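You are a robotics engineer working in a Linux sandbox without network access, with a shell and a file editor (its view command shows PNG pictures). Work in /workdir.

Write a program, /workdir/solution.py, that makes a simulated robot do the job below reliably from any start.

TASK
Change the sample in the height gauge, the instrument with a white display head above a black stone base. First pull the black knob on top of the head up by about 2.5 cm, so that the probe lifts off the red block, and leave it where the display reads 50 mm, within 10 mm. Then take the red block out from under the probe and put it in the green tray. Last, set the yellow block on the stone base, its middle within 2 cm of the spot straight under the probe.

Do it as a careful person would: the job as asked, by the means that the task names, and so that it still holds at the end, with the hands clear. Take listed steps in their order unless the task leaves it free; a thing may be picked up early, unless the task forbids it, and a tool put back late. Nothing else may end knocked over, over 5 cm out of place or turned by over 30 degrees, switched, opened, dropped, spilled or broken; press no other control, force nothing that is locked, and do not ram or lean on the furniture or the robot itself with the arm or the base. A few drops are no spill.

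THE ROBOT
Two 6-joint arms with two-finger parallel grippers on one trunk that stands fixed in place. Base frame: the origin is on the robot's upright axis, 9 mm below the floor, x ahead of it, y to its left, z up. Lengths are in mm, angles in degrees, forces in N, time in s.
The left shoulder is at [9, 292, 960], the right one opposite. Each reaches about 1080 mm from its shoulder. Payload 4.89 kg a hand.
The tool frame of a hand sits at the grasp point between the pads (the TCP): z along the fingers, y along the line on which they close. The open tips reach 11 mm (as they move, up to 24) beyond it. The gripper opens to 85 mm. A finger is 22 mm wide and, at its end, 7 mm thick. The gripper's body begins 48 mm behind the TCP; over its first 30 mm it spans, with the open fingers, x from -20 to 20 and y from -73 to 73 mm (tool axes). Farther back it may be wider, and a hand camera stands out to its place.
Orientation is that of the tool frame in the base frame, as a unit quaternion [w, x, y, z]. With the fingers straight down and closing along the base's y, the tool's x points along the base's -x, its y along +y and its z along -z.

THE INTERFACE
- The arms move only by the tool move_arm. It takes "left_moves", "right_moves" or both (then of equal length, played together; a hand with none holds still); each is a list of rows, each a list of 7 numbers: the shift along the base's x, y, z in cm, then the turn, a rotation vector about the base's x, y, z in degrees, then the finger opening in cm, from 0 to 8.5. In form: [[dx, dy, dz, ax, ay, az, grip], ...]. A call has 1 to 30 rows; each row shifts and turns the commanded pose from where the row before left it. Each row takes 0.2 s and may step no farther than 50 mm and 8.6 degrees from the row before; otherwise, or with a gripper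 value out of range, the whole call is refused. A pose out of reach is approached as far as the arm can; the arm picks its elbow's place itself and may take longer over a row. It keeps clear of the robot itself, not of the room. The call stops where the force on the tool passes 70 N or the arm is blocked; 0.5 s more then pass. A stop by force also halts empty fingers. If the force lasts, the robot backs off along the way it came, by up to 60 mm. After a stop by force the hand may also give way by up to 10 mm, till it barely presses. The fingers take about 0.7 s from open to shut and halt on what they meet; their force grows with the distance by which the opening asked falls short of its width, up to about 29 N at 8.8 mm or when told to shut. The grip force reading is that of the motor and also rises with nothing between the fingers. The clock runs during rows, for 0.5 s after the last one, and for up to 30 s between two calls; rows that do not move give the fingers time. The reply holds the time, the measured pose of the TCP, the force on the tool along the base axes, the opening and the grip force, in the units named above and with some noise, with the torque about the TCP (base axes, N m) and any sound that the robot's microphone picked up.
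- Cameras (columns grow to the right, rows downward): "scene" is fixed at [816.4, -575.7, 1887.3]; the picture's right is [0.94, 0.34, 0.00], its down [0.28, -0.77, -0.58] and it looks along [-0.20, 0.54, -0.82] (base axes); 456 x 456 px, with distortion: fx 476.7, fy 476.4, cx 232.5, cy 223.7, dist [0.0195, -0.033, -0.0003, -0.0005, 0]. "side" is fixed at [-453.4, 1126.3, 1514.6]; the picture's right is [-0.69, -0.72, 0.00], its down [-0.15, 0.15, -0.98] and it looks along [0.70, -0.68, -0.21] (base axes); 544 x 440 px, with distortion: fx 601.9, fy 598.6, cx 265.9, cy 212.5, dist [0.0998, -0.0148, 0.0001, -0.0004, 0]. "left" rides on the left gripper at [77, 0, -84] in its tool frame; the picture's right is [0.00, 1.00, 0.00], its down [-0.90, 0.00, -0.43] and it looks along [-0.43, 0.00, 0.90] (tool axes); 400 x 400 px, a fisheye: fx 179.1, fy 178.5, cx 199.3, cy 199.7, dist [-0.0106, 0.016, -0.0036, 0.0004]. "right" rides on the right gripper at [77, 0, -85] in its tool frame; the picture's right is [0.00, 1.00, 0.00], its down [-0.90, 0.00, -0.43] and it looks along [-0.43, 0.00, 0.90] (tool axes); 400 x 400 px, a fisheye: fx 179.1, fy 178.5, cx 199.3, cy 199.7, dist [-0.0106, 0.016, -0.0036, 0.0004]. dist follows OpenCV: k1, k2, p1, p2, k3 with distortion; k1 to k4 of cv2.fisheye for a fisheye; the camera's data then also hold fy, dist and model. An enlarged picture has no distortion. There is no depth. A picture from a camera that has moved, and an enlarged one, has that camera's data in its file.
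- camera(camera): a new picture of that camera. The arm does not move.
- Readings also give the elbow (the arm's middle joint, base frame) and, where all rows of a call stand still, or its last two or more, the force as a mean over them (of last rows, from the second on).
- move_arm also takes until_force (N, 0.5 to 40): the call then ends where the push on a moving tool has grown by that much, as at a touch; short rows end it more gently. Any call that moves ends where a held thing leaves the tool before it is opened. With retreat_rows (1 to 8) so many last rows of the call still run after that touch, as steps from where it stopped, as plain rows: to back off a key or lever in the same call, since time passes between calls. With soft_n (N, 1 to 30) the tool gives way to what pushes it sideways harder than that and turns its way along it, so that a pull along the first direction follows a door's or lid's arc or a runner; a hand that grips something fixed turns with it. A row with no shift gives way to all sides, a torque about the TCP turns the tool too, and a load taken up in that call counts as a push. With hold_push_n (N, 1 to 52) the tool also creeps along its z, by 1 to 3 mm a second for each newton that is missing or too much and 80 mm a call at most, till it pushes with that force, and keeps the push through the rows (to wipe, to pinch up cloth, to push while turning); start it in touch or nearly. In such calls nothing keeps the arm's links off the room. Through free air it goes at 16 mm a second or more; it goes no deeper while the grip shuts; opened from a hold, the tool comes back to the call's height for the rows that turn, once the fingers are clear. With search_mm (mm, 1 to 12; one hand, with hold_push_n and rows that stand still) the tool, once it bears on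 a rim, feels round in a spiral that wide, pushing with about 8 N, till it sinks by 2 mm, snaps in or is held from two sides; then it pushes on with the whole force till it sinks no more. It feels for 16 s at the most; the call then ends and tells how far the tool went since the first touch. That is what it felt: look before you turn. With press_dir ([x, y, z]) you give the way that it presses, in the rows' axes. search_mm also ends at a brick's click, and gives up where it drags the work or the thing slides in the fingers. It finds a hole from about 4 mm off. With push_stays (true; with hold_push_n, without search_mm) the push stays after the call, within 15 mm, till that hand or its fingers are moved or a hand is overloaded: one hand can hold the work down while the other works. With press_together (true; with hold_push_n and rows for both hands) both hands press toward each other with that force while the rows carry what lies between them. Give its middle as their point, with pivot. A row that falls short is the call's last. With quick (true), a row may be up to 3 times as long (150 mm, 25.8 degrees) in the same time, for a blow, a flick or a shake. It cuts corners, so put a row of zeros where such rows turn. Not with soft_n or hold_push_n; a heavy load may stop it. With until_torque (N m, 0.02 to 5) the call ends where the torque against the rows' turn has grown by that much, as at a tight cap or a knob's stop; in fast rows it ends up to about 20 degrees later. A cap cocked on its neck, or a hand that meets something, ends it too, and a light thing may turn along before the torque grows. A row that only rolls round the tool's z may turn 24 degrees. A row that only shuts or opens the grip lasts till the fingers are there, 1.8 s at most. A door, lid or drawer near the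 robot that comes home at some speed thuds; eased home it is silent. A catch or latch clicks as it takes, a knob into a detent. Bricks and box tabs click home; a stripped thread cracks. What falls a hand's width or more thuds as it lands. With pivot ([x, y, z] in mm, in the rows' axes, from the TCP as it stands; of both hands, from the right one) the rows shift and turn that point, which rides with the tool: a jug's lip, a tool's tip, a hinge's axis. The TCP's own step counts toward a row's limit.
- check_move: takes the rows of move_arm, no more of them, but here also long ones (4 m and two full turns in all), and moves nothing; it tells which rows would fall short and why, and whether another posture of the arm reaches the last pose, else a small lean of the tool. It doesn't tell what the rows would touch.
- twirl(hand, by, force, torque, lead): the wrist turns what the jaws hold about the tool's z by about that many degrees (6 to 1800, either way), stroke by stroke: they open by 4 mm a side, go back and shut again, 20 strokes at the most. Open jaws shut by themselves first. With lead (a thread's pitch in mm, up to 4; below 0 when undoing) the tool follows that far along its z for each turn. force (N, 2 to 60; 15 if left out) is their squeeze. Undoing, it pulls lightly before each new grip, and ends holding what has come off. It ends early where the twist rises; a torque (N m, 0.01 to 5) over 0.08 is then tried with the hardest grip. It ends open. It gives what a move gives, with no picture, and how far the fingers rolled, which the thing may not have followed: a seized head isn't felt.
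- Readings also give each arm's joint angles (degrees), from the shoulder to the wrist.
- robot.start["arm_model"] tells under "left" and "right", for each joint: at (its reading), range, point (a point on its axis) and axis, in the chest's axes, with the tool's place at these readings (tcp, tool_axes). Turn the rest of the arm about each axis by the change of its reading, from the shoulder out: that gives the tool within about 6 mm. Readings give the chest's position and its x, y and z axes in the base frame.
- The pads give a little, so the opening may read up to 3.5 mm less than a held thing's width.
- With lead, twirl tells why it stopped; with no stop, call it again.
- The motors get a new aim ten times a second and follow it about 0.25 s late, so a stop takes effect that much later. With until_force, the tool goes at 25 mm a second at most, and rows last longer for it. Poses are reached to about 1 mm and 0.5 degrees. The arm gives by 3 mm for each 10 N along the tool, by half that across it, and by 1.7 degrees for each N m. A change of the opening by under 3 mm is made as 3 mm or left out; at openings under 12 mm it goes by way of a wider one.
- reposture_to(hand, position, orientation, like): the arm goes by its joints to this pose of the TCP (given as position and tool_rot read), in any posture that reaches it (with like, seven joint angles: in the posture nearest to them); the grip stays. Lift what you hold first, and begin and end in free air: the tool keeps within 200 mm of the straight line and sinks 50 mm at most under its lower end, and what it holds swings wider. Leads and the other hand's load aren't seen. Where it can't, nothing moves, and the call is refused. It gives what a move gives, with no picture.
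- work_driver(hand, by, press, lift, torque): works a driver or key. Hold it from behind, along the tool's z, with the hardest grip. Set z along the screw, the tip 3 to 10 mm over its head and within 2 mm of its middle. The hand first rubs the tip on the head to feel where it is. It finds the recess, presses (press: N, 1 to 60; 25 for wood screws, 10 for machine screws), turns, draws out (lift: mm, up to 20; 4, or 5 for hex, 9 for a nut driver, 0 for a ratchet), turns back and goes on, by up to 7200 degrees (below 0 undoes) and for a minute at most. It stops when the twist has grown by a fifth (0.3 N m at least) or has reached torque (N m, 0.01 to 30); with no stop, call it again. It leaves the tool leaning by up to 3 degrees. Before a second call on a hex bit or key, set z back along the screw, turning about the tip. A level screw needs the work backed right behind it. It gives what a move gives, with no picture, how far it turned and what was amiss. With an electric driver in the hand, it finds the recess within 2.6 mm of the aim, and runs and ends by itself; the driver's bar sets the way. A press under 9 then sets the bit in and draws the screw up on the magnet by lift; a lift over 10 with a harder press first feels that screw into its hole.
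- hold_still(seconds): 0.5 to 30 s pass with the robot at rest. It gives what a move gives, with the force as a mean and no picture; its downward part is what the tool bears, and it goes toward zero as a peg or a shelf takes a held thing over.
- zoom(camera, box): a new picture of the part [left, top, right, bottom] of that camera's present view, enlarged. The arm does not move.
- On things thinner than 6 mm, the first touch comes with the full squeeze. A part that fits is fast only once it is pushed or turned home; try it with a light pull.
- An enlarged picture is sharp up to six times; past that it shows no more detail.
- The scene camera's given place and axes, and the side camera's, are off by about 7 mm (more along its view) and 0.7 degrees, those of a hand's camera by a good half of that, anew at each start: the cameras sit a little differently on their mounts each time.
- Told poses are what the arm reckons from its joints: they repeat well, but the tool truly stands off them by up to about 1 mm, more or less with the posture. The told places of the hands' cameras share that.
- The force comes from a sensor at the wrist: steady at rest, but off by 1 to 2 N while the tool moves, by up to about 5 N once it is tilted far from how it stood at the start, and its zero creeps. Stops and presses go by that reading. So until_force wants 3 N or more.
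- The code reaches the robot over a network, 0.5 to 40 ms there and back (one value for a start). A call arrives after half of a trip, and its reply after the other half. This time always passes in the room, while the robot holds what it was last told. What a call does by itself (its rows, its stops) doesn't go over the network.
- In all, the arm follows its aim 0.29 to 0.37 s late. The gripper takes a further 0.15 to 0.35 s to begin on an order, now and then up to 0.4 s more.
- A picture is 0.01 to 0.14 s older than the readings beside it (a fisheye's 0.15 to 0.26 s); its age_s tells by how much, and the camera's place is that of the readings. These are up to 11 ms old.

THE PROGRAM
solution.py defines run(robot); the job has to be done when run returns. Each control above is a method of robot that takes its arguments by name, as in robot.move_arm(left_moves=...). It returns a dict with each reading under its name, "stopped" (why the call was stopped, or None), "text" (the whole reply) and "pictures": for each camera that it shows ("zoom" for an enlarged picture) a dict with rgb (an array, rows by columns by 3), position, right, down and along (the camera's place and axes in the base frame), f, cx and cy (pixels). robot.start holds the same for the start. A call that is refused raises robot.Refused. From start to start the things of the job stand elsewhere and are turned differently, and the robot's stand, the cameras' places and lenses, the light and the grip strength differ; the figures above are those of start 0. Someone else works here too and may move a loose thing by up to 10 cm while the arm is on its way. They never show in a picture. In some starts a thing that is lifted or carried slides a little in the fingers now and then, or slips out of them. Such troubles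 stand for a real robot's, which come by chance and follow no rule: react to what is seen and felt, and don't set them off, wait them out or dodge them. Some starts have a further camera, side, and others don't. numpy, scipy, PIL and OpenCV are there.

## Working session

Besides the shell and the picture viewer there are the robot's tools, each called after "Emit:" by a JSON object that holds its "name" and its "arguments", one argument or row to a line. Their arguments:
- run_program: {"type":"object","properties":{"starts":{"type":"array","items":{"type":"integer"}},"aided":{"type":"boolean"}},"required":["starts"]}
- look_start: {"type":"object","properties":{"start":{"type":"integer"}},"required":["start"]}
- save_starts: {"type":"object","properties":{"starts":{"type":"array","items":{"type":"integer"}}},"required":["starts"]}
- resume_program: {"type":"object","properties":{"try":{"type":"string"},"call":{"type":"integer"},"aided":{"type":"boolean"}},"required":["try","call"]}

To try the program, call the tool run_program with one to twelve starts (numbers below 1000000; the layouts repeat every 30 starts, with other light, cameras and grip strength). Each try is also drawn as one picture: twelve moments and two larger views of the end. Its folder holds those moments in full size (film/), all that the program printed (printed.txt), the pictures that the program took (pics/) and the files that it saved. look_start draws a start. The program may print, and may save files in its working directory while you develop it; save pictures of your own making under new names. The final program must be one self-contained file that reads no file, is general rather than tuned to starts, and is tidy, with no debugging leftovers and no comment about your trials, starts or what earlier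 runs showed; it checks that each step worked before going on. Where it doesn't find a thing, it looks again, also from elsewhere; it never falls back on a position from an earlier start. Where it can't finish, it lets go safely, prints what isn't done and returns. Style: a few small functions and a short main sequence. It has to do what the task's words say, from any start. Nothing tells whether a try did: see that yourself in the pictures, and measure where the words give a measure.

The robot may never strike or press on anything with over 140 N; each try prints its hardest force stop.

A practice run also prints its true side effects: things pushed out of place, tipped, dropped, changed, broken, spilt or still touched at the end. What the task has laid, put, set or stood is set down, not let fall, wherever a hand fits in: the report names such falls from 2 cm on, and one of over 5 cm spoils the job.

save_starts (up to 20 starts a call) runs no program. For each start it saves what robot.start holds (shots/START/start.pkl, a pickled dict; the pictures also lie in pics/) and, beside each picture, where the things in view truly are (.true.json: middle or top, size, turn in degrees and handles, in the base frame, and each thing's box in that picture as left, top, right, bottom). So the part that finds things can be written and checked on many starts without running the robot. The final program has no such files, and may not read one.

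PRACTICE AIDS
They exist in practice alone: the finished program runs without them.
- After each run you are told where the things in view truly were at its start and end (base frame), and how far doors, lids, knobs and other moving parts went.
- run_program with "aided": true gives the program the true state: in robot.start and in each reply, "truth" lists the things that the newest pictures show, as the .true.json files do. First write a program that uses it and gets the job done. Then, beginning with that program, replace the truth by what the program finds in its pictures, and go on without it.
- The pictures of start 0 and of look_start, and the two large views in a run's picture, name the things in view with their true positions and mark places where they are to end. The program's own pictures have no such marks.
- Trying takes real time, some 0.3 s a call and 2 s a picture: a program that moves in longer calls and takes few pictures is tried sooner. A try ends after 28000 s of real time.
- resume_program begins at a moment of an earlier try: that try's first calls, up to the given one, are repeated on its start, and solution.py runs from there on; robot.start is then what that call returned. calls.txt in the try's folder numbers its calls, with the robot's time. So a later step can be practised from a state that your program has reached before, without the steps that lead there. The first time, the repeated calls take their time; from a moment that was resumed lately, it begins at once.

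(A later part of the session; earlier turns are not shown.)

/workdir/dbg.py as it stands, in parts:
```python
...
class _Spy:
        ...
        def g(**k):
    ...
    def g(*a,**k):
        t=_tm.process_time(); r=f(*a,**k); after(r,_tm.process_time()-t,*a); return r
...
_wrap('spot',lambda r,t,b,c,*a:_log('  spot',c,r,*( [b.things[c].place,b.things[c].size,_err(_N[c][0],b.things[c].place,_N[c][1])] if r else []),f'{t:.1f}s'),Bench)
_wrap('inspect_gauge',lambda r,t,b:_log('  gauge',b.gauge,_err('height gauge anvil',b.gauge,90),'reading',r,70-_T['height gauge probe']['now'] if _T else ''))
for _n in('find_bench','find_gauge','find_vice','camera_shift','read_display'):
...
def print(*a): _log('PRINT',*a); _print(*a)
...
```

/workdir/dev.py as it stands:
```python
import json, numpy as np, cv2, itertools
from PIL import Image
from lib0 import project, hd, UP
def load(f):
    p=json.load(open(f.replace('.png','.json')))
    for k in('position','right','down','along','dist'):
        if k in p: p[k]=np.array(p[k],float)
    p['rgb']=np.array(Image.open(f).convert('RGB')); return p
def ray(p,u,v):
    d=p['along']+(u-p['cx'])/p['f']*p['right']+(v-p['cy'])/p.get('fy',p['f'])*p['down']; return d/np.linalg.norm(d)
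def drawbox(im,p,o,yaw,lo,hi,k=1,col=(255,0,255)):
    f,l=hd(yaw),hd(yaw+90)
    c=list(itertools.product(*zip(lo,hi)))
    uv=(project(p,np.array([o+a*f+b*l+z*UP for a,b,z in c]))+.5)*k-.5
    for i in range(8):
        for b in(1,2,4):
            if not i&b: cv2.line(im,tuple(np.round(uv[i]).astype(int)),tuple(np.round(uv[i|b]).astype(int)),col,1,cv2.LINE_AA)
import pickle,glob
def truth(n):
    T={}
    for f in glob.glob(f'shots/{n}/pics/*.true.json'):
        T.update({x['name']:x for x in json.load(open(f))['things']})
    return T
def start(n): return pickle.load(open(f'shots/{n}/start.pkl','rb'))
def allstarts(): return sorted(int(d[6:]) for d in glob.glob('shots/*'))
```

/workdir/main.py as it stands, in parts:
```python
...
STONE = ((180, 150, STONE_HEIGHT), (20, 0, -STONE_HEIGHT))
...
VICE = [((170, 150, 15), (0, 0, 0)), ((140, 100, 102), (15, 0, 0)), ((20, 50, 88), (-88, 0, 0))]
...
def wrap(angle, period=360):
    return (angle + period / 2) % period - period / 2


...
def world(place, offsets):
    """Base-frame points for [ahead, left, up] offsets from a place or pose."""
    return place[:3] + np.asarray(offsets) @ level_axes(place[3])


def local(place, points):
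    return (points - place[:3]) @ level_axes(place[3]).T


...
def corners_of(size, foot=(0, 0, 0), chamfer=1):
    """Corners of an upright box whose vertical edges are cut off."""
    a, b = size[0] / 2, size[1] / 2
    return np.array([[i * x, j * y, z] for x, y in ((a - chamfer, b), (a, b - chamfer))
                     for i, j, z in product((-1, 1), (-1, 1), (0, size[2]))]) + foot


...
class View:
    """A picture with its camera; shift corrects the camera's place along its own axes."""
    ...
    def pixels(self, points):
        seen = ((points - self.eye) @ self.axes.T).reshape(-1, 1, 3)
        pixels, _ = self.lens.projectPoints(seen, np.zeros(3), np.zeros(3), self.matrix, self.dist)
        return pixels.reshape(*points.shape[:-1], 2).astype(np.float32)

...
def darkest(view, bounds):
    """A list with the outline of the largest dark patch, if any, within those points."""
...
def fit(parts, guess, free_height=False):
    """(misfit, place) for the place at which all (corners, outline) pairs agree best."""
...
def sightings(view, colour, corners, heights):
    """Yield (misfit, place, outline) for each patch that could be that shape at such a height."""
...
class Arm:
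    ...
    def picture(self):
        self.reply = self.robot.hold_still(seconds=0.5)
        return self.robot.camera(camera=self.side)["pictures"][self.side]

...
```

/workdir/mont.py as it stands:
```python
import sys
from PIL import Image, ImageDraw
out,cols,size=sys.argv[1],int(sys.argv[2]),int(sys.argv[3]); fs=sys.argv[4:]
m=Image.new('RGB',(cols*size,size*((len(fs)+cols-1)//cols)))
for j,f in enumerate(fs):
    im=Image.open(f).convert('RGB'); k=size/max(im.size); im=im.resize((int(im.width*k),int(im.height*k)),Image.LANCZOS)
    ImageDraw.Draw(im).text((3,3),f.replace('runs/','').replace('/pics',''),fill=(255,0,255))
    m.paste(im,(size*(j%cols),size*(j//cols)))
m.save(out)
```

```bash
cd /workdir && f(){ grep -v ' camera \| zoom \|plan_' runs/009_start$1/log.txt | grep -B$3 -A$4 -m1 "$2" | cut -c1-190; echo; }; f 5 missed 9 12; f 4 slipped 10 8; f 6 hemmed 8 16; f 1 '~ mark' 4 6;  for n in 1 2 3 4 5 6; do echo == $n; grep "until_force': 5" -A3 runs/009_start$n/log.txt | grep "until\|~" | cut -c1-130; done
```

```text
  spot green True [ 907.4 -210.   856.2  -43. ] (179, 140, 40) ERR [ 0.4  3.   0.2 -0. ] 0.1s
  spot red True [880.4  96.  891.2   0.2] (40, 50, 22) ERR [ 2.4 -0.   0.2  1.2] 1.1s
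#41 t=58.5 right 5r  [820.4, 96.5, 974.2] F [-0.7, 0.1, 1.6] o 85.2 elb 58.7  
  spot red True [876.9  95.1 891.2  -2.4] (40, 50, 22) ERR [-1.1 -0.9  0.2 -1.4] 1.1s
#44 t=61.5 right 1r  [819.0, 97.4, 974.1] F [0.0, -0.4, 1.2] o 85.2 elb 58.0  
#45 t=65.2 right 3r {'until_force': 8} [866.9, 95.5, 918.2] F [-0.9, 0.4, 1.2] o 85.2 elb 48.6  
   ~ test [838.0, 118.0, 902.0] -91.0 [891.0, 913.0]
#46 t=68.0 right 7r  [866.9, 95.7, 918.5] F [-0.5, 0.2, 1.4] o 0.0 elb 48.6  
   ~ test [837.0, 120.0, 902.0] -88.0 [891.0, 913.0]
PRINT Trying again: the fingers missed the red block
#47 t=71.1 right 7r  [866.9, 95.6, 918.5] F [-1.0, 0.1, 1.3] o 85.2 elb 48.6  
  spot green False 0.0s
  spot green True [ 911.5 -216.1  856.2  -42.1] (179, 140, 40) ERR [ 4.5 -3.1  0.2  0.9] 0.1s
  spot red True [838.2 117.5 891.2  90.5] (40, 50, 22) ERR [ 1.2 -2.5  0.2 88.5] 0.6s
#53 t=76.3 right 4r  [779.3, 116.8, 974.3] F [-0.1, 1.0, 1.1] o 85.2 elb 63.8  
   ~ test [834.0, 120.0, 902.0] -84.0 [891.0, 913.0]
  spot red True [831.7 119.4 891.2   6.2] (40, 50, 22) ERR [-2.3 -0.6  0.2  0.2] 1.1s
#56 t=79.5 right 2r  [772.6, 113.0, 974.0] F [-0.4, -0.1, 1.3] o 85.2 elb 68.1  
  spot red True [831.2 119.4 891.2   4.9] (40, 50, 22) ERR [-2.8 -0.6  0.2 -1.1] 0.9s
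#59 t=82.4 right 1r  [773.0, 114.4, 974.1] F [-0.4, -0.3, 1.6] o 85.2 elb 66.8  
#60 t=86.0 right 3r {'until_force': 8} [821.6, 118.5, 917.7] F [-0.4, 0.4, 1.5] o 85.2 elb 59.0  
#61 t=88.7 right 7r  [821.6, 118.5, 917.8] F [-0.9, 0.5, 1.6] o 49.9 elb 59.0  

#79 t=118.0 right 3r  [620.8, -117.1, 943.5] F [-0.9, 2.2, 1.4] o 85.1 elb 120.2  
  spot yellow True [655.7 -70.9 860.9 -34.2] (40, 50, 22) ERR [-2.3 -2.9  0.9 -0.2] 0.4s
#82 t=120.3 right 1r  [622.1, -120.1, 943.6] F [-0.8, 1.7, 2.7] o 85.1 elb 119.9  
#83 t=124.0 right 3r {'until_force': 8} [650.7, -79.1, 888.4] F [-0.9, 1.7, 2.1] o 85.1 elb 114.6  
#84 t=126.6 right 7r  [650.6, -79.2, 888.4] F [-0.8, 1.8, 1.9] o 40.0 elb 114.7  
   ~ mark [658.0, -68.0, 871.0] 55.0 [860.0, 882.0]
#85 t=128.5 right 6r  [650.8, -78.0, 941.4] F [-0.7, 1.7, 1.6] o 40.0 elb 112.9  
   ~ mark [658.0, -67.0, 924.0] 55.0 [913.0, 935.0]
#86 t=129.9 right 19r  [654.3, -10.3, 941.6] F [-0.7, 1.9, 1.6] o 4.5 elb 108.2 stopped in row 4 (right hand): the held thing left the tool; the commanded pose is now the 
   ~ mark [667.0, -45.0, 871.0] 72.0 [860.0, 882.0]
PRINT Trying again: the block slipped out of the fingers
#87 t=132.9 right 7r  [654.2, -10.1, 941.5] F [-0.8, 1.6, 1.7] o 84.8 elb 108.2  
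  spot yellow True [664.2 -45.9 860.9 -19.4] (40, 50, 22) ERR [-2.8 -0.9  0.9 -1.4] 0.3s
#90 t=137.9 right 14r  [608.3, -27.0, 944.5] F [0.3, 1.4, 0.1] o 84.8 elb 103.4  
  spot yellow True [662.5 -44.3 860.9 -18.1] (40, 50, 22) ERR [-4.5  0.7  0.9 -0.1] 0.3s
#93 t=140.1 right 1r  [605.9, -26.2, 943.5] F [0.8, 1.4, -0.4] o 84.8 elb 104.3  
#94 t=143.8 right 3r {'until_force': 8} [654.2, -40.9, 887.9] F [-0.1, 1.3, 0.6] o 84.8 elb 101.5  
#95 t=146.7 right 7r  [654.2, -40.9, 887.8] F [0.2, 1.4, 0.2] o 49.9 elb 101.5  
#96 t=148.6 right 6r  [653.7, -41.6, 941.4] F [-0.6, 1.1, -0.3] o 49.9 elb 100.3  

#91 t=124.5 right 6r {'until_force': 5} [841.6, -248.8, 914.6] F [0.6, 0.6, 0.2] o 50.0 elb 80.2 stopped in row 6 (right hand): the force on the tool changed by as much as was asked; the  
   ~ mark [847.0, -254.0, 901.0] 46.0 [890.0, 912.0]
#92 t=127.3 right 7r  [841.6, -248.8, 914.6] F [0.5, 0.4, -0.1] o 65.9 elb 80.2  
#93 t=128.4 right 2r  [841.4, -248.5, 918.5] F [0.1, -0.2, -0.3] o 65.9 elb 80.1  
#94 t=129.8 right 4r  [821.7, -230.0, 947.9] F [0.6, 0.0, -0.9] o 65.9 elb 81.4  
#95 t=130.9 right 2r  [797.1, -207.3, 984.4] F [0.5, 0.3, -0.3] o 65.9 elb 81.9  
#96 t=133.3 right 7r  [797.1, -207.2, 984.5] F [0.2, 0.4, -0.2] o 84.8 elb 81.9  
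  spot yellow True [ 882.7 -286.8  857.2  -15.2] (40, 50, 22) ERR [ 35.7 -32.8 -32.8  28.8] 0.7s
PRINT Trying again: the yellow thing is out of reach or hemmed in
  spot yellow True [ 883.4 -287.4  857.2  -18.2] (40, 50, 22) ERR [ 36.4 -33.4 -32.8  25.8] 0.7s
PRINT Trying again: the yellow thing is out of reach or hemmed in
  spot yellow True [ 845.7 -255.7  888.2   26.8] (40, 50, 22) ERR [-1.3 -1.7 -1.8 70.8] 0.7s
#103 t=140.3 right 5r  [753.2, -165.7, 1118.7] F [0.4, 0.1, -0.1] o 84.8 elb 76.4  
  read_display 49.5 0.0s
#107 t=142.3 right 1r  [771.3, -183.1, 1118.2] F [0.0, 0.6, 0.4] o 84.8 elb 75.2  
  read_display 49.5 0.0s
#111 t=144.5 right 2r  [748.1, -141.4, 1132.8] F [0.2, -0.2, -0.2] o 84.8 elb 72.9  
  read_display 49.5 0.0s
#115 t=146.7 right 2r  [756.5, -190.4, 1108.6] F [0.6, 0.6, 0.2] o 84.8 elb 79.0  
  read_display 49.5 0.0s

  spot green True [728.7 -72.7 851.6   3.2] (179, 140, 40) ERR [-1.3 -1.7 -0.4  0.2] 0.1s
  spot red True [730.1 -78.7 855.6 -64.9] (40, 50, 22) ERR [-1.9 -0.7 -0.4  2.1] 0.6s
  spot yellow True [641.8  41.3 851.6  23.1] (40, 50, 22) ERR [-1.2 -0.7 -0.4  0.1] 0.6s
#66 t=97.2 left 5r  [618.6, 95.7, 934.2] F [0.1, -1.5, 0.9] o 85.1 elb 116.5  
   ~ mark [713.0, 39.0, 863.0] 112.0 [852.0, 874.0]
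   ~ mark [743.0, 38.0, 863.0] 112.0 [852.0, 874.0]
  spot yellow True [736.5  41.9 851.6  21.9] (40, 50, 22) ERR [-6.5  3.9 -0.4 -0.1] 0.5s
PRINT Trying again: the yellow thing is out of reach or hemmed in
  spot yellow True [736.6  41.7 851.6  21.5] (40, 50, 22) ERR [-6.4  3.7 -0.4 -0.5] 0.5s
#71 t=104.2 left 16r  [402.5, 251.2, 1297.0] F [0.3, -0.2, -0.8] o 85.1 elb 78.3  
PRINT Trying again: the yellow thing is out of reach or hemmed in

== 1
#54 t=82.1 left 20r {'until_force': 5} [726.6, -66.7, 887.0] F [0.2, -1.3, 2.3] o 50.1 elb 81.8 stopped in row 19 (left hand): the
   ~ test [731.0, -76.0, 870.0] -157.0 [856.0, 884.0]
   ~ test [732.0, -78.0, 867.0] -157.0 [856.0, 878.0]
== 2
#69 t=102.9 left 20r {'until_force': 5} [969.5, 105.4, 884.1] F [1.3, 0.5, -0.9] o 49.9 elb 30.4 stopped in row 20 (left hand): th
   ~ test [971.0, 96.0, 869.0] -170.0 [858.0, 881.0]
#95 t=139.0 left 6r {'until_force': 5} [1058.3, 537.7, 915.9] F [3.1, -1.9, -0.6] o 40.0 elb 34.6 stopped in row 6 (left hand): th
   ~ mark [1068.0, 533.0, 900.0] -25.0 [889.0, 911.0]
   ~ mark [1068.0, 534.0, 900.0] -25.0 [889.0, 911.0]
== 3
#54 t=83.9 right 20r {'until_force': 5} [960.6, -280.2, 871.7] F [1.6, -0.9, 1.3] o 50.0 elb 50.9 stopped in row 20 (right hand): 
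   ~ test [965.0, -268.0, 855.0] -20.0 [844.0, 866.0]
#75 t=118.7 right 6r {'until_force': 5} [833.9, 42.1, 903.4] F [-0.9, 0.0, 1.9] o 40.1 elb 66.8 stopped in row 6 (right hand): the
   ~ mark [844.0, 42.0, 887.0] 178.0 [875.0, 898.0]
   ~ mark [844.0, 42.0, 886.0] 178.0 [875.0, 897.0]
== 4
#60 t=92.4 right 20r {'until_force': 5} [1019.6, -23.7, 905.7] F [-1.1, 1.9, 1.1] o 49.9 elb 27.1 stopped in row 20 (right hand): 
   ~ test [1032.0, -14.0, 887.0] -52.0 [876.0, 899.0]
   ~ test [1033.0, -9.0, 875.0] -53.0 [864.0, 886.0]
#99 t=156.3 right 6r {'until_force': 5} [724.2, 289.5, 922.6] F [-0.3, 1.6, 1.2] o 49.9 elb 37.9 stopped in row 6 (right hand): th
   ~ mark [738.0, 290.0, 906.0] 94.0 [895.0, 917.0]
   ~ mark [737.0, 290.0, 906.0] 94.0 [895.0, 917.0]
== 5
#71 t=106.3 right 20r {'until_force': 5} [903.6, -213.8, 887.0] F [-0.2, 0.4, 2.3] o 49.9 elb 77.7 stopped in row 20 (right hand):
   ~ test [913.0, -205.0, 871.0] -46.0 [860.0, 882.0]
#92 t=139.7 right 7r {'until_force': 5} [869.9, 95.9, 917.7] F [-0.4, -0.2, 2.1] o 40.0 elb 49.3 stopped in row 7 (right hand): th
   ~ mark [878.0, 96.0, 902.0] -1.0 [891.0, 914.0]
   ~ mark [878.0, 97.0, 902.0] 0.0 [891.0, 913.0]
== 6
#66 t=88.5 right 20r {'until_force': 5} [910.1, -587.1, 884.1] F [0.5, 0.6, 1.4] o 50.4 elb 76.4 stopped in row 20 (right hand): t
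   ~ test [916.0, -592.0, 870.0] -133.0 [859.0, 881.0]
#91 t=124.5 right 6r {'until_force': 5} [841.6, -248.8, 914.6] F [0.6, 0.6, 0.2] o 50.0 elb 80.2 stopped in row 6 (right hand): th
   ~ mark [847.0, -254.0, 901.0] 46.0 [890.0, 912.0]
```

```bash
cd /workdir && cat > t.py <<'E'
import pickle,sys
from main import *
np.set_printoptions(precision=1,suppress=True,linewidth=250)
ims=[]
for n in (2,4,6):
    P=pickle.load(open(f'runs/009_start{n}/views.pkl','rb'))
    zi=[i for i,p in enumerate(P) if p['kind']=='zoom']
    for i in (zi[0],zi[-1]):
        p=P[i-1]; v=View(p['pic'],p['shift']); g=p['gauge']
        sur=corners_of(np.add(STONE[0], (80, 80, 0)), STONE[1])
        region = np.zeros(v.rgb.shape[:2], np.uint8)
        cv2.fillConvexPoly(region, cv2.convexHull(v.pixels(world(g,sur))).astype(np.int32), 1)
        grey=v.rgb.mean(2); lim=np.percentile(grey[region>0],[10,90]).mean()
        im=p['pic']['rgb'].copy()
        cs,_=cv2.findContours(np.uint8((grey<lim)&(region>0)),cv2.RETR_LIST,1); cv2.drawContours(im,cs,-1,(255,0,255),1)
        ims.append(im[20:220,100:300])
        print(n,fit([(corners_of(*STONE),d) for d in darkest(v,world(g,sur))],g))
P=pickle.load(open(f'runs/009_start6/views.pkl','rb'))
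ims+=[p['pic']['rgb'][100:300,100:300] for p in P if p['n']in(98,102)]
m=np.vstack([np.hstack(ims[:4]),np.hstack(ims[4:8])])
cv2.imwrite('/tmp/m.png',cv2.resize(m,None,fx=1.8,fy=1.8,interpolation=cv2.INTER_CUBIC)[...,::-1])
E
python3 t.py
```

```text
2 (np.float64(9.833210670047785), array([1067.3,  533.7,  884.8,  -41.6]))
2 (np.float64(10.961452800497806), array([1066.5,  533.8,  888.4,  -40.6]))
4 (np.float64(9.590161035517617), array([735.1, 290.7, 890.6,   2.7]))
4 (np.float64(11.600696863895731), array([732.9, 288.1, 895.9,   4.1]))
6 (np.float64(14.978668078038229), array([ 837.6, -250.4,  908. ,  -41.9]))
6 (np.float64(10.571666127874646), array([ 847.6, -255.6,  888.2,  -42.8]))
```

View /tmp/m.png

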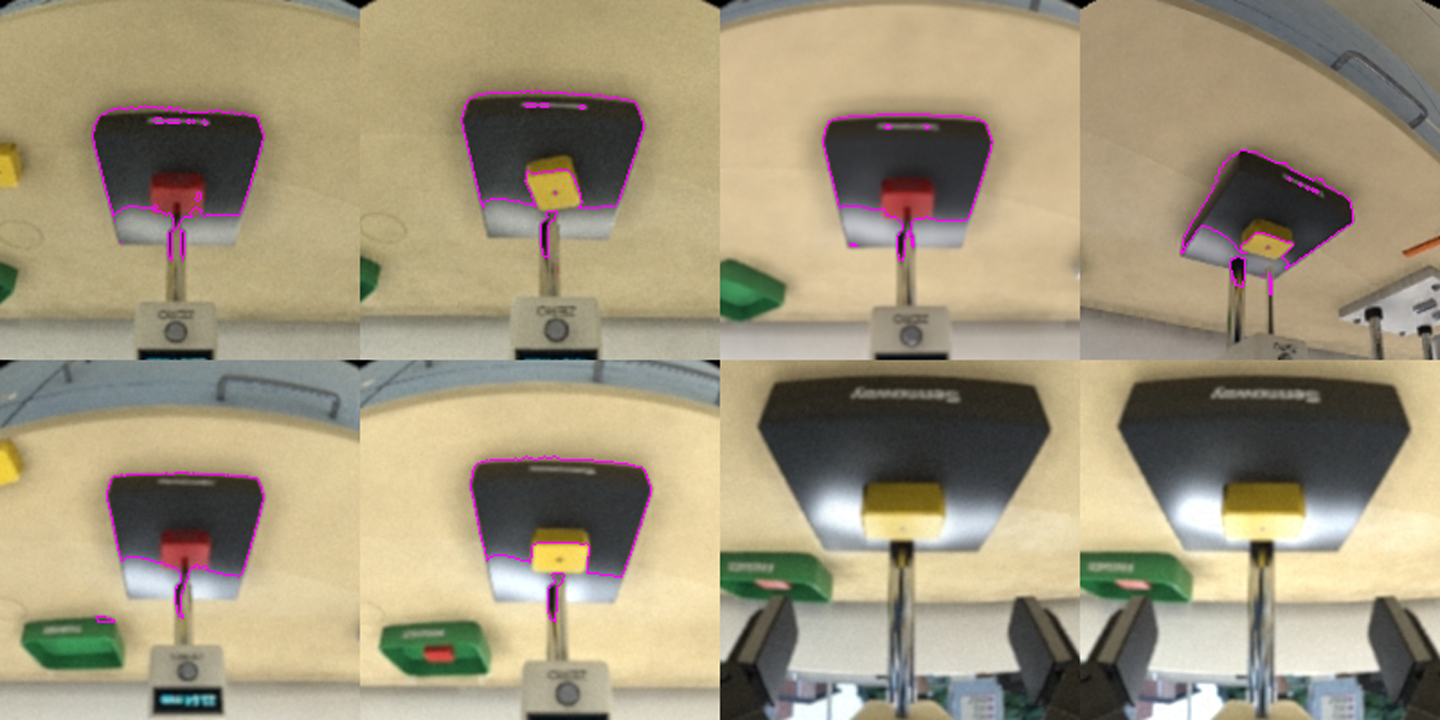

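```bash
cd /workdir && cat > t.py <<'E'
import pickle,sys
from dev import start,truth,allstarts
from main import *
np.set_printoptions(precision=0,suppress=True,linewidth=250)
ims=[]
for n in range(30):
    T=truth(n); a=T['height gauge anvil']; g=np.r_[a['top'],a['yaw']+90]
    v=View(start(n)['pictures']['scene'])
    l,f=np.meshgrid(np.arange(600,-800,-5.),np.arange(550,-350,-5.))
    px=v.pixels(world(g,np.dstack([f,l,0*f-35])))
    im=cv2.remap(v.rgb,px,None,cv2.INTER_LINEAR).astype(np.uint8)
    im[[50,110,150],::3]=255; im[::3,[70,120]]=255
    cv2.putText(im,f'{n} {g[3]:.0f}',(2,12),0,.45,(255,0,255)); ims.append(im)
m=np.vstack([np.hstack(ims[i:i+5]) for i in range(0,30,5)])
cv2.imwrite('/tmp/m.png',m[...,::-1])
E
python3 t.py
```

```text
(no output)
```

View /tmp/m.png

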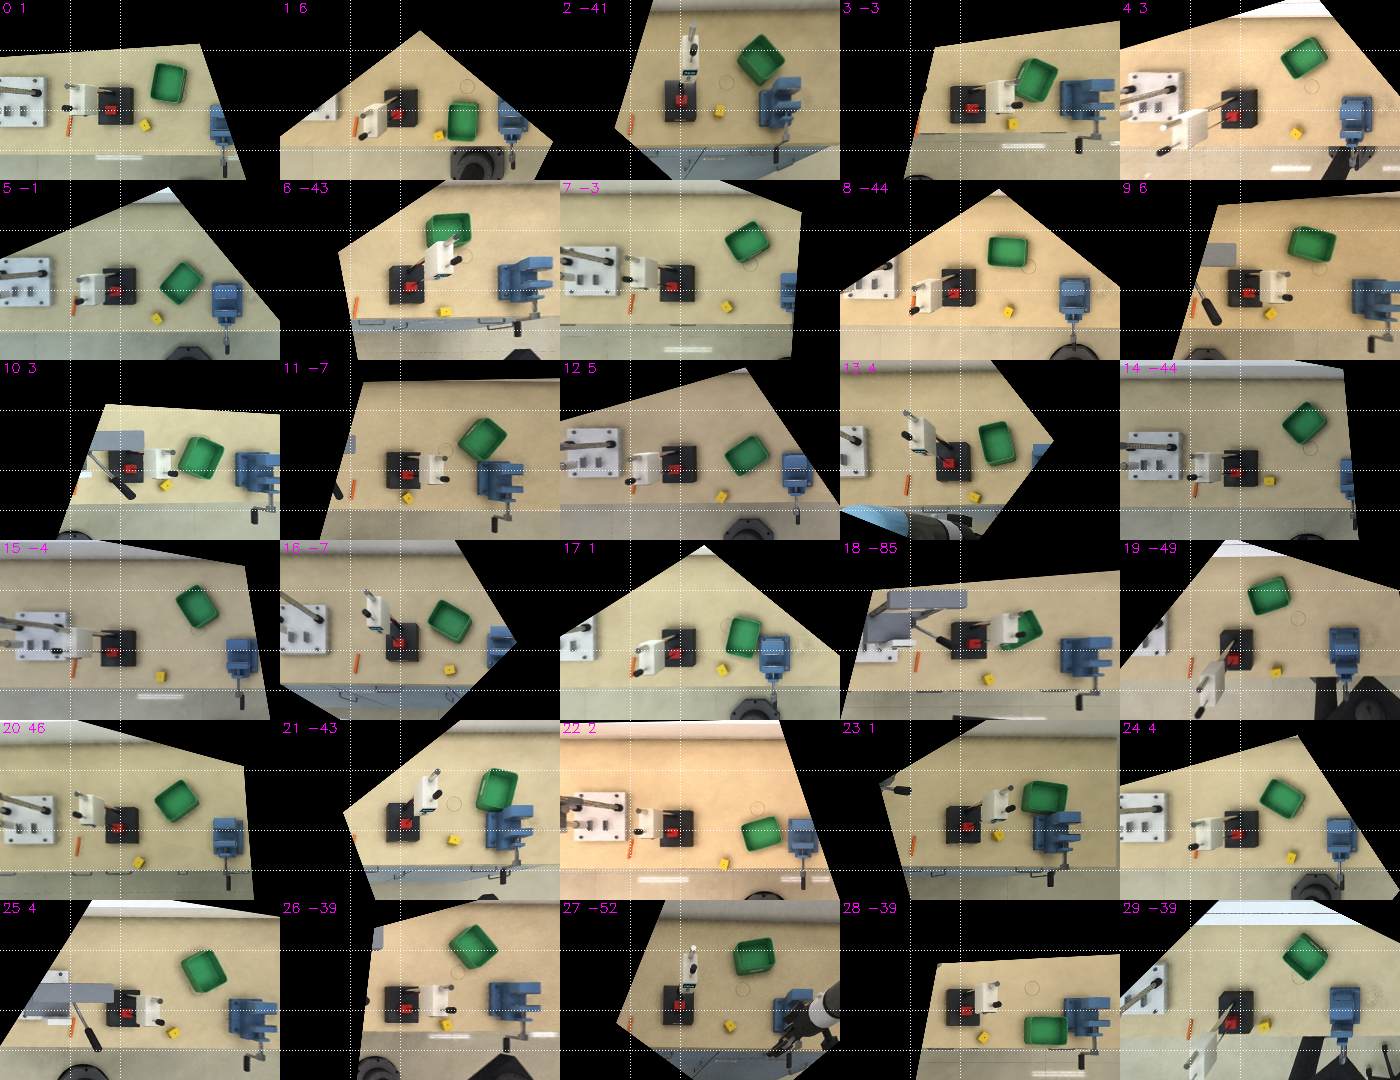

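Emit:
{"name": "run_program", "arguments": {
  "starts": [1,4,5,6],
  "aided": true
}}

```text
start 1: the program ran to its end; ended at 168 s after 117 calls; force stops 0; side effects: none; picture: runs/010_start1/film.png
truly, at the start (base frame, mm): height gauge probe middle [741.0, 240.0, 1065.0], slid to 46.4 (shut 0.0, open 70.0); test block middle [741.0, 240.0, 898.0], turned -84.0 degrees; finished parts tray middle [730.0, -71.0, 872.0], turned 3.0 degrees; marked drilling block middle [643.0, 42.0, 863.0], turned 113.0 degrees; height gauge anvil top [741.0, 240.0, 887.0], turned -84.0 degrees; height gauge zero button middle [713.0, 237.0, 1048.0], slid to -0.0 (shut 0.0, open 3.0)
truly, at the end (base frame, mm): height gauge probe middle [741.0, 240.0, 1091.0], slid to 20.8 (shut 0.0, open 70.0); test block middle [749.0, -96.0, 867.0], turned -157.0 degrees; finished parts tray middle [730.0, -71.0, 872.0], turned 3.0 degrees; marked drilling block middle [740.0, 239.0, 898.0], turned -173.0 degrees; height gauge anvil top [741.0, 240.0, 887.0], turned -84.0 degrees; height gauge zero button middle [713.0, 237.0, 1048.0], slid to -0.0 (shut 0.0, open 3.0)
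truly, parts that move: height gauge probe slides from 0 (shut) to 70 (open) mm: 46.4 at the start, 20.7 to 46.5 on the way, 20.8 at the end; height gauge zero button slides from 0 (shut) to 3 (open) mm: -0 at the start, -0 to -0 on the way, -0 at the end; bend tester lever turns from 0 (shut) to 70 (open) degrees: -0 at the start, -0 to -0 on the way, -0 at the end; test bars drawer slides from 0 (shut) to 340 (open) mm: 0 at the start, 0 to 0 on the way, 0 at the end; bench vice jaw slides from 0 (shut) to 45 (open) mm: 0 at the start, 0 to 0 on the way, 0 at the end; bench vice handle turns from 0 (shut) to 360 (open) degrees: 0 at the start, 0 to 0 on the way, 0 at the end; nozzles drawer slides from 0 (shut) to 340 (open) mm: 0 at the start, 0 to 0 on the way, 0 at the end
The sample is changed.

start 4: the program ran to its end; ended at 265 s after 161 calls; force stops 0; side effects: pressed on vice with the arm or base; picture: runs/010_start4/film.png
truly, at the start (base frame, mm): height gauge probe middle [733.0, 290.0, 1073.0], slid to 46.4 (shut 0.0, open 70.0); test block middle [733.0, 290.0, 906.0], turned -87.0 degrees; finished parts tray middle [1020.0, -18.0, 880.0], turned 127.0 degrees; marked drilling block middle [644.0, 5.0, 871.0], turned 59.0 degrees; height gauge anvil top [733.0, 290.0, 895.0], turned -87.0 degrees; height gauge zero button middle [705.0, 289.0, 1056.0], slid to -0.0 (shut 0.0, open 3.0)
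truly, at the end (base frame, mm): height gauge probe middle [733.0, 290.0, 1100.0], slid to 20.2 (shut 0.0, open 70.0); test block middle [772.0, -4.0, 871.0], turned -61.0 degrees; finished parts tray middle [1020.0, -18.0, 880.0], turned 127.0 degrees; marked drilling block middle [644.0, 5.0, 871.0], turned 59.0 degrees; height gauge anvil top [733.0, 290.0, 895.0], turned -87.0 degrees; height gauge zero button middle [705.0, 289.0, 1056.0], slid to -0.0 (shut 0.0, open 3.0)
truly, parts that move: height gauge probe slides from 0 (shut) to 70 (open) mm: 46.4 at the start, 20.2 to 46.4 on the way, 20.2 at the end; height gauge zero button slides from 0 (shut) to 3 (open) mm: -0 at the start, -0 to -0 on the way, -0 at the end; bend tester lever turns from 0 (shut) to 70 (open) degrees: -0 at the start, -0 to -0 on the way, -0 at the end; test bars drawer slides from 0 (shut) to 340 (open) mm: 0 at the start, 0 to 0 on the way, 0 at the end; bend tester zero button slides from 0 (shut) to 3 (open) mm: -0 at the start, -0 to -0 on the way, -0 at the end; bend tester ram slides from 0 (shut) to 50 (open) mm: -0 at the start, -0 to -0 on the way, -0 at the end; bench vice jaw slides from 0 (shut) to 45 (open) mm: 0 at the start, 0 to 0 on the way, 0 at the end; bench vice handle turns from 0 (shut) to 360 (open) degrees: 0 at the start, 0 to 0 on the way, 0 at the end
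Trying again: something was in the way of the block
Trying again: the right hand didn't get there: None
Trying again: the right hand didn't get there: None
Trying again: something was in the way of the block
Trying again: something was in the way of the block
Trying again: something was in the way of the block
Trying again: the right hand didn't get there: None
Trying again: the right hand didn't get there: None
Trying again: something was in the way of the block
Trying again: something was in the way of the block
Trying again: the right hand didn't get there: None
Trying again: something was in the way of the block
Not done: putting the red block in the tray; setting the yellow block under the probe (it didn't come right after many attempts)

start 5: the program ran to its end; ended at 147 s after 104 calls; force stops 0; side effects: none; picture: runs/010_start5/film.png
truly, at the start (base frame, mm): height gauge probe middle [878.0, 96.0, 1070.0], slid to 46.4 (shut 0.0, open 70.0); test block middle [878.0, 96.0, 902.0], turned -91.0 degrees; finished parts tray middle [907.0, -213.0, 876.0], turned 137.0 degrees; marked drilling block middle [732.0, -84.0, 867.0], turned 34.0 degrees; height gauge anvil top [878.0, 96.0, 891.0], turned -91.0 degrees
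truly, at the end (base frame, mm): height gauge probe middle [879.0, 96.0, 1096.0], slid to 20.3 (shut 0.0, open 70.0); test block middle [908.0, -210.0, 871.0], turned -46.0 degrees; finished parts tray middle [907.0, -213.0, 876.0], turned 137.0 degrees; marked drilling block middle [880.0, 97.0, 902.0], turned -1.0 degrees; height gauge anvil top [879.0, 96.0, 891.0], turned -91.0 degrees
truly, parts that move: height gauge probe slides from 0 (shut) to 70 (open) mm: 46.4 at the start, 20.2 to 46.5 on the way, 20.3 at the end; test bars drawer slides from 0 (shut) to 340 (open) mm: 0 at the start, 0 to 0 on the way, 0 at the end; bend tester lever turns from 0 (shut) to 70 (open) degrees: -0 at the start, -0 to -0 on the way, -0 at the end; height gauge zero button slides from 0 (shut) to 3 (open) mm: -0 at the start, -0 to -0 on the way, -0 at the end; bench vice jaw slides from 0 (shut) to 45 (open) mm: 0 at the start, 0 to 0 on the way, 0 at the end; nozzles drawer slides from 0 (shut) to 340 (open) mm: 0 at the start, 0 to 0 on the way, 0 at the end; bench vice handle turns from 0 (shut) to 360 (open) degrees: 0 at the start, 0 to 0 on the way, 0 at the end
The sample is changed.

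start 6: the program ran to its end; ended at 153 s after 111 calls; force stops 0; side effects: none; picture: runs/010_start6/film.png
truly, at the start (base frame, mm): height gauge probe middle [844.0, -251.0, 1068.0], slid to 46.4 (shut 0.0, open 70.0); test block middle [844.0, -251.0, 901.0], turned -133.0 degrees; finished parts tray middle [910.0, -587.0, 875.0], turned -131.0 degrees; marked drilling block middle [636.0, -311.0, 866.0], turned 51.0 degrees; height gauge anvil top [844.0, -251.0, 890.0], turned -133.0 degrees
truly, at the end (base frame, mm): height gauge probe middle [846.0, -253.0, 1094.0], slid to 20.9 (shut 0.0, open 70.0); test block middle [912.0, -589.0, 870.0], turned -132.0 degrees; finished parts tray middle [910.0, -587.0, 875.0], turned -131.0 degrees; marked drilling block middle [848.0, -253.0, 901.0], turned 47.0 degrees; height gauge anvil top [846.0, -253.0, 890.0], turned -133.0 degrees
truly, parts that move: height gauge probe slides from 0 (shut) to 70 (open) mm: 46.4 at the start, 20.8 to 46.5 on the way, 20.9 at the end; height gauge zero button slides from 0 (shut) to 3 (open) mm: -0 at the start, -0 to -0 on the way, -0 at the end; test bars drawer slides from 0 (shut) to 340 (open) mm: 0 at the start, 0 to 0 on the way, 0 at the end; bend tester lever turns from 0 (shut) to 70 (open) degrees: -0 at the start, -0 to -0 on the way, -0 at the end; bench vice jaw slides from 0 (shut) to 45 (open) mm: 0 at the start, 0 to 0 on the way, 0 at the end; nozzles drawer slides from 0 (shut) to 340 (open) mm: 0 at the start, 0 to 0 on the way, 0 at the end; bench vice handle turns from 0 (shut) to 360 (open) degrees: 0 at the start, 0 to 0 on the way, 0 at the end
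The sample is changed.
```

```bash
cd /workdir && grep -m1 find_vice runs/010_start4/log.txt;  grep -v ' camera \| zoom ' runs/010_start4/log.txt | grep -B12 -A10 -m1 "in the way" | cut -c1-420; grep "until_force': [46]" runs/010_start[156]/log.txt | cut -c1-420 | head -4; grep 'gauge \[' runs/010_start6/log.txt; grep -B2 -A3 soft_n runs/010_start6/log.txt; python3 mont.py /tmp/m.png 3 456 $(ls runs/010_start4/film/*.png | sed -n '5p;6p;7p')
```

```text
  find_vice None 0.2s
#66 t=96.3 right 19r  [1012.7, -24.0, 940.1] F [-1.1, 1.5, 1.4] o 49.9 elb 27.1  
   ~ test [1020.0, -19.0, 923.0] -52.0 [911.0, 935.0]
  spot green True [1023.   -17.   859.2  -52.6] (179, 140, 40) ERR [ 3.   1.  -0.8  0.4] 0.2s
  plan_tray right 15.6 [1015.6  -22.7  890.2   37.7   42. ] 0.5s
#69 t=98.9 right 1r  [1015.9, -22.4, 940.3] F [-1.1, 1.8, 1.0] o 49.9 elb 24.8  
   ~ test [1023.0, -17.0, 923.0] -52.0 [912.0, 935.0]
#70 t=101.8 right 11r {'until_force': 6} [1016.6, -22.6, 901.1] F [-0.4, 1.4, 0.9] o 49.9 elb 27.2  
   ~ test [1023.0, -17.0, 884.0] -52.0 [872.0, 896.0]
#71 t=105.9 right 16r {'until_force': 4} [1018.9, -22.3, 906.3] F [-0.8, 2.1, 1.2] o 49.9 elb 27.4 stopped in row 16 (right hand): the arm was blocked (forearm on something outside); the commanded pose is now the measured one 
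   ~ test [1026.0, -17.0, 889.0] -52.0 [877.0, 902.0]
#72 t=107.4 right 4r  [1015.6, -23.1, 939.7] F [-0.3, 0.8, 1.0] o 49.9 elb 24.8  
   ~ test [1022.0, -18.0, 923.0] -52.0 [911.0, 934.0]
PRINT Trying again: something was in the way of the block
  plan_tray right 15.6 [1015.6  -22.7  890.2   37.7   42. ] 0.5s
#73 t=108.8 right 1r  [1015.6, -23.0, 939.4] F [-0.7, 1.4, 1.0] o 49.9 elb 25.9  
   ~ test [1022.0, -18.0, 922.0] -52.0 [911.0, 934.0]
   ~ test [1022.0, -18.0, 923.0] -52.0 [911.0, 934.0]
  spot green True [1022.5  -16.4  859.2  126.9] (179, 140, 40) ERR [ 2.5  1.6 -0.8 -0.1] 0.1s
  plan_tray right 15.6 [1015.1  -22.1  890.2   37.8   42. ] 0.5s
#76 t=111.4 right 1r  [1015.5, -21.6, 940.6] F [-0.2, 2.2, 1.5] o 49.9 elb 24.6  
   ~ test [1022.0, -16.0, 923.0] -52.0 [912.0, 935.0]
#77 t=114.3 right 11r {'until_force': 6} [1015.6, -21.6, 899.9] F [-0.5, 1.5, 1.3] o 49.9 elb 27.4  
   ~ test [1022.0, -17.0, 883.0] -52.0 [871.0, 895.0]
runs/010_start1/log.txt:#71 t=92.5 left 11r {'until_force': 6} [746.0, -86.2, 890.6] F [0.3, -1.2, 0.9] o 50.1 elb 81.0  
runs/010_start1/log.txt:#72 t=95.7 left 14r {'until_force': 4} [745.7, -87.1, 881.3] F [0.5, -1.2, 1.9] o 50.1 elb 81.1 stopped in row 13 (left hand): the force on the tool changed by as much as was asked; the commanded pose now lies on the row's line, as far along as the tool got 
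runs/010_start1/log.txt:#100 t=145.6 right 2r {'until_force': 6} [734.8, 238.3, 919.4] F [0.4, 0.3, -0.7] o 40.0 elb 52.0  
runs/010_start1/log.txt:#101 t=148.3 right 12r {'until_force': 4} [733.7, 238.2, 913.5] F [0.8, 0.3, 0.4] o 40.0 elb 52.8 stopped in row 11 (right hand): the force on the tool changed by as much as was asked; the commanded pose now lies on the row's line, as far along as the tool got 
  find_gauge [ 835.  -248.8  909.1  -43.1] 1.0s
  gauge [ 851.3 -257.8  886.3  -43.5] ERR [ 7.3 -6.8 -3.7 -0.5] reading 23.6 23.6
  gauge [ 850.9 -257.7  886.8  -43.5] ERR [ 6.9 -6.7 -3.2 -0.5] reading 23.6 23.6
  gauge [ 850.8 -257.7  887.   -43.3] ERR [ 6.8 -6.7 -3.  -0.3] reading 49.2 49.2
  gauge [ 853.8 -260.   886.7  -43.9] ERR [ 7.8 -7.  -3.3 -0.9] reading 49.1 49.1
#38 t=43.2 right 4r  [802.9, -212.0, 1166.8] F [0.8, 0.1, -0.5] o 85.3 elb 73.5  
#39 t=46.6 right 3r {'until_force': 8} [847.8, -253.9, 1131.5] F [0.4, 0.5, 0.0] o 85.3 elb 72.6  
#40 t=49.7 right 7r {'soft_n': 3} [847.7, -254.0, 1131.4] F [-0.3, 0.5, 0.2] o 22.5 elb 72.6  
#41 t=52.1 right 9r  [847.7, -254.1, 1157.0] F [-0.1, 0.5, -1.7] o 22.5 elb 70.4  
#42 t=55.0 right 7r  [847.7, -254.1, 1157.4] F [1.0, 0.0, -0.3] o 85.3 elb 70.4  
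#43 t=56.2 right 3r  [803.7, -212.9, 1192.4] F [1.0, -0.1, 0.1] o 85.3 elb 71.5  
```

View /tmp/m.png

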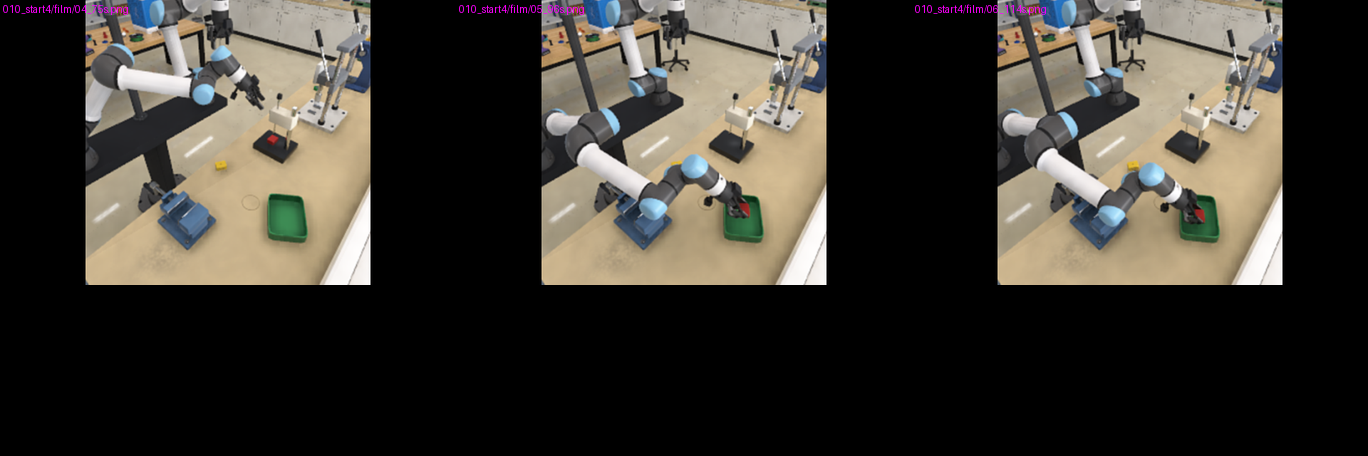

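```bash
cd /workdir && cat > t.py <<'E'
import pickle,sys,glob
from main import *
np.set_printoptions(precision=0,suppress=True,linewidth=250)
ims=[]
corners = np.concatenate([corners_of(*box) for box in VICE])
for d in ('010_start1','009_start2','009_start3','010_start4','010_start5','010_start6'):
    P=pickle.load(open(f'runs/{d}/views.pkl','rb'))
    a=P[-1]['T']['height gauge anvil']; g=np.r_[a['top'],a['yaw']+90]
    T=P[-1]['T']; j=T['bench vice jaw']; h=T['bench vice handle']
    print(d,'jaw',local(g,np.array(j['centre'])),'handle',local(g,np.array(h['centre'])))
    vp=np.r_[j['centre'][:2],g[2]-35,g[3]]
    for p in [p for p in P if p['gauge'] is None and (p['pose'] is not None or p['cam']=='scene')][:3]:
        v=View(p['pic'],p['shift'])
        print('   ',p['cam'],[(round(float(m),1),local(vp,pl[:3])[:2],round(wrap(pl[3]-g[3]))) for m,pl,_ in sightings(v,'blue',corners,[g[2]-35])])
        c=v.pixels(vp[:3]+(0,0,30)); r,gg,b=v.channels
        im=cv2.resize(cv2.getRectSubPix(p['pic']['rgb'],(110,110),tuple(map(float,c))),None,fx=2,fy=2)
        s=np.minimum(b-r,5*(b-gg))/(np.max([r,gg,b],0)+10)
        mk=cv2.resize(cv2.getRectSubPix(s,(110,110),tuple(map(float,c))),None,fx=2,fy=2)>.14
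        cs,_=cv2.findContours(np.uint8(mk),cv2.RETR_LIST,1); cv2.drawContours(im,cs,-1,(255,0,255),1); ims.append(im)
m=np.vstack([np.hstack(ims[i:i+6]) for i in range(0,18,6)])
cv2.imwrite('/tmp/m.png',m[...,::-1])
print(j,h, [k for k in T])
E
python3 t.py
```

```text
010_start1 jaw [ -57. -554.   46.] handle [-210. -554.    9.]
    scene [(12.3, array([ 35., -11.]), 1), (44.2, array([-638.,  822.]), 142), (46.6, array([-639.,  638.]), 149)]
    left [(9.0, array([ 49., -17.]), 79)]
    right [(8.8, array([27., -2.]), -1)]
009_start2 jaw [ -61. -464.   46.] handle [-213. -464.   10.]
    left [(9.6, array([43., 10.]), 169), (23.6, array([ 437., -779.]), -35), (14.5, array([1104., -682.]), 36)]
    right [(13.0, array([ 47., -14.]), 26)]
    scene [(6.4, array([59.,  4.]), 170)]
009_start3 jaw [   6. -529.   47.] handle [-146. -530.   10.]
    left [(19.9, array([11., 35.]), -20)]
    right [(15.1, array([17.,  6.]), -3)]
    scene [(4.6, array([ 48., -37.]), -5), (44.1, array([-864.,  158.]), 54), (36.6, array([-848., -128.]), 43)]Traceback (most recent call last):
  File "/workdir/t.py", line 9, in <module>
    T=P[-1]['T']; j=T['bench vice jaw']; h=T['bench vice handle']
                                           ~^^^^^^^^^^^^^^^^^^^^^
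KeyError: 'bench vice handle'
```

View /tmp/m.png

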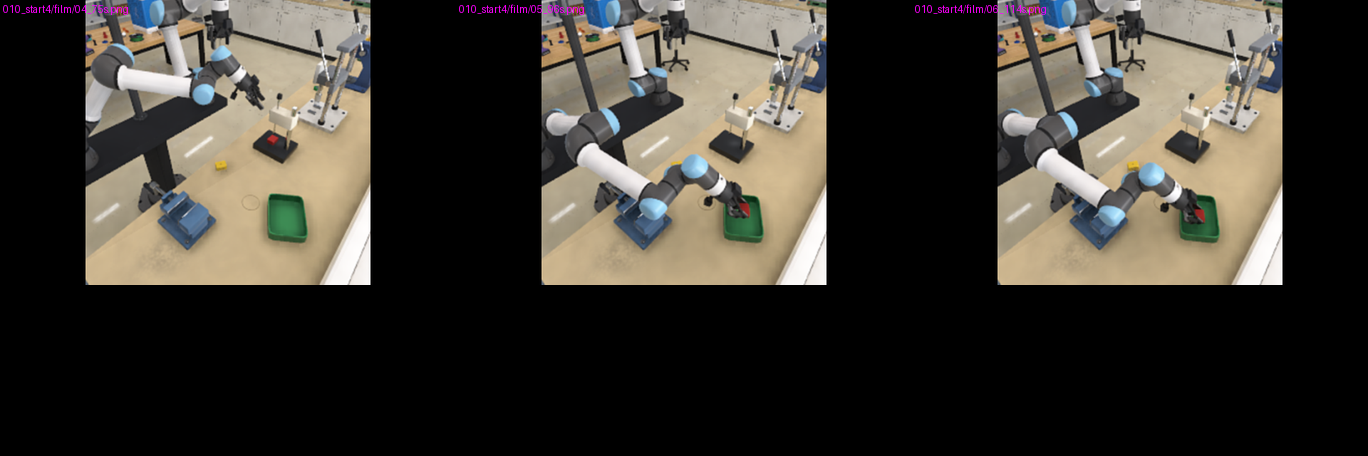

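```bash
cd /workdir && sed -i "s/h=T\['bench vice handle'\]/h=T.get('bench vice handle',j)/; s/^print(j,h.*/print([k for k in T])/" t.py && python3 t.py | tail -13 | cut -c1-170
```

```text
010_start4 jaw [ -57. -578.   46.] handle [ -57. -578.   46.]
    scene [(18.3, array([53.,  7.]), -82), (35.2, array([-652.,  607.]), 154), (29.4, array([-828.,  908.]), 146)]
    left [(7.1, array([49., -9.]), -5)]
    right [(8.6, array([33.,  5.]), -2), (22.5, array([ 359., -741.]), -58)]
010_start5 jaw [ -97. -530.   46.] handle [-249. -530.   10.]
    scene [(2.0, array([49., -4.]), 0), (6.9, array([-291.,  180.]), -107), (23.5, array([132., 482.]), -51), (19.7, array([  86., 1381.]), 91), (41.9, array([-977.,  801
    left [(3.9, array([ 52., -11.]), -2)]
    right [(7.9, array([53.,  0.]), -1)]
010_start6 jaw [ -18. -529.   46.] handle [-171. -530.    9.]
    scene [(3.6, array([ 48., -26.]), -5), (29.1, array([-562.,  -66.]), 80), (35.1, array([-463., -278.]), 89)]
    left [(51.1, array([-224.,  345.]), 88), (8.6, array([25.,  7.]), -3)]
    right [(14.3, array([59., 28.]), -27)]
['height gauge probe', 'test block', 'finished parts tray', 'marked drilling block', 'height gauge anvil', 'height gauge zero button', 'height gauge', 'test bar', 'test b
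```

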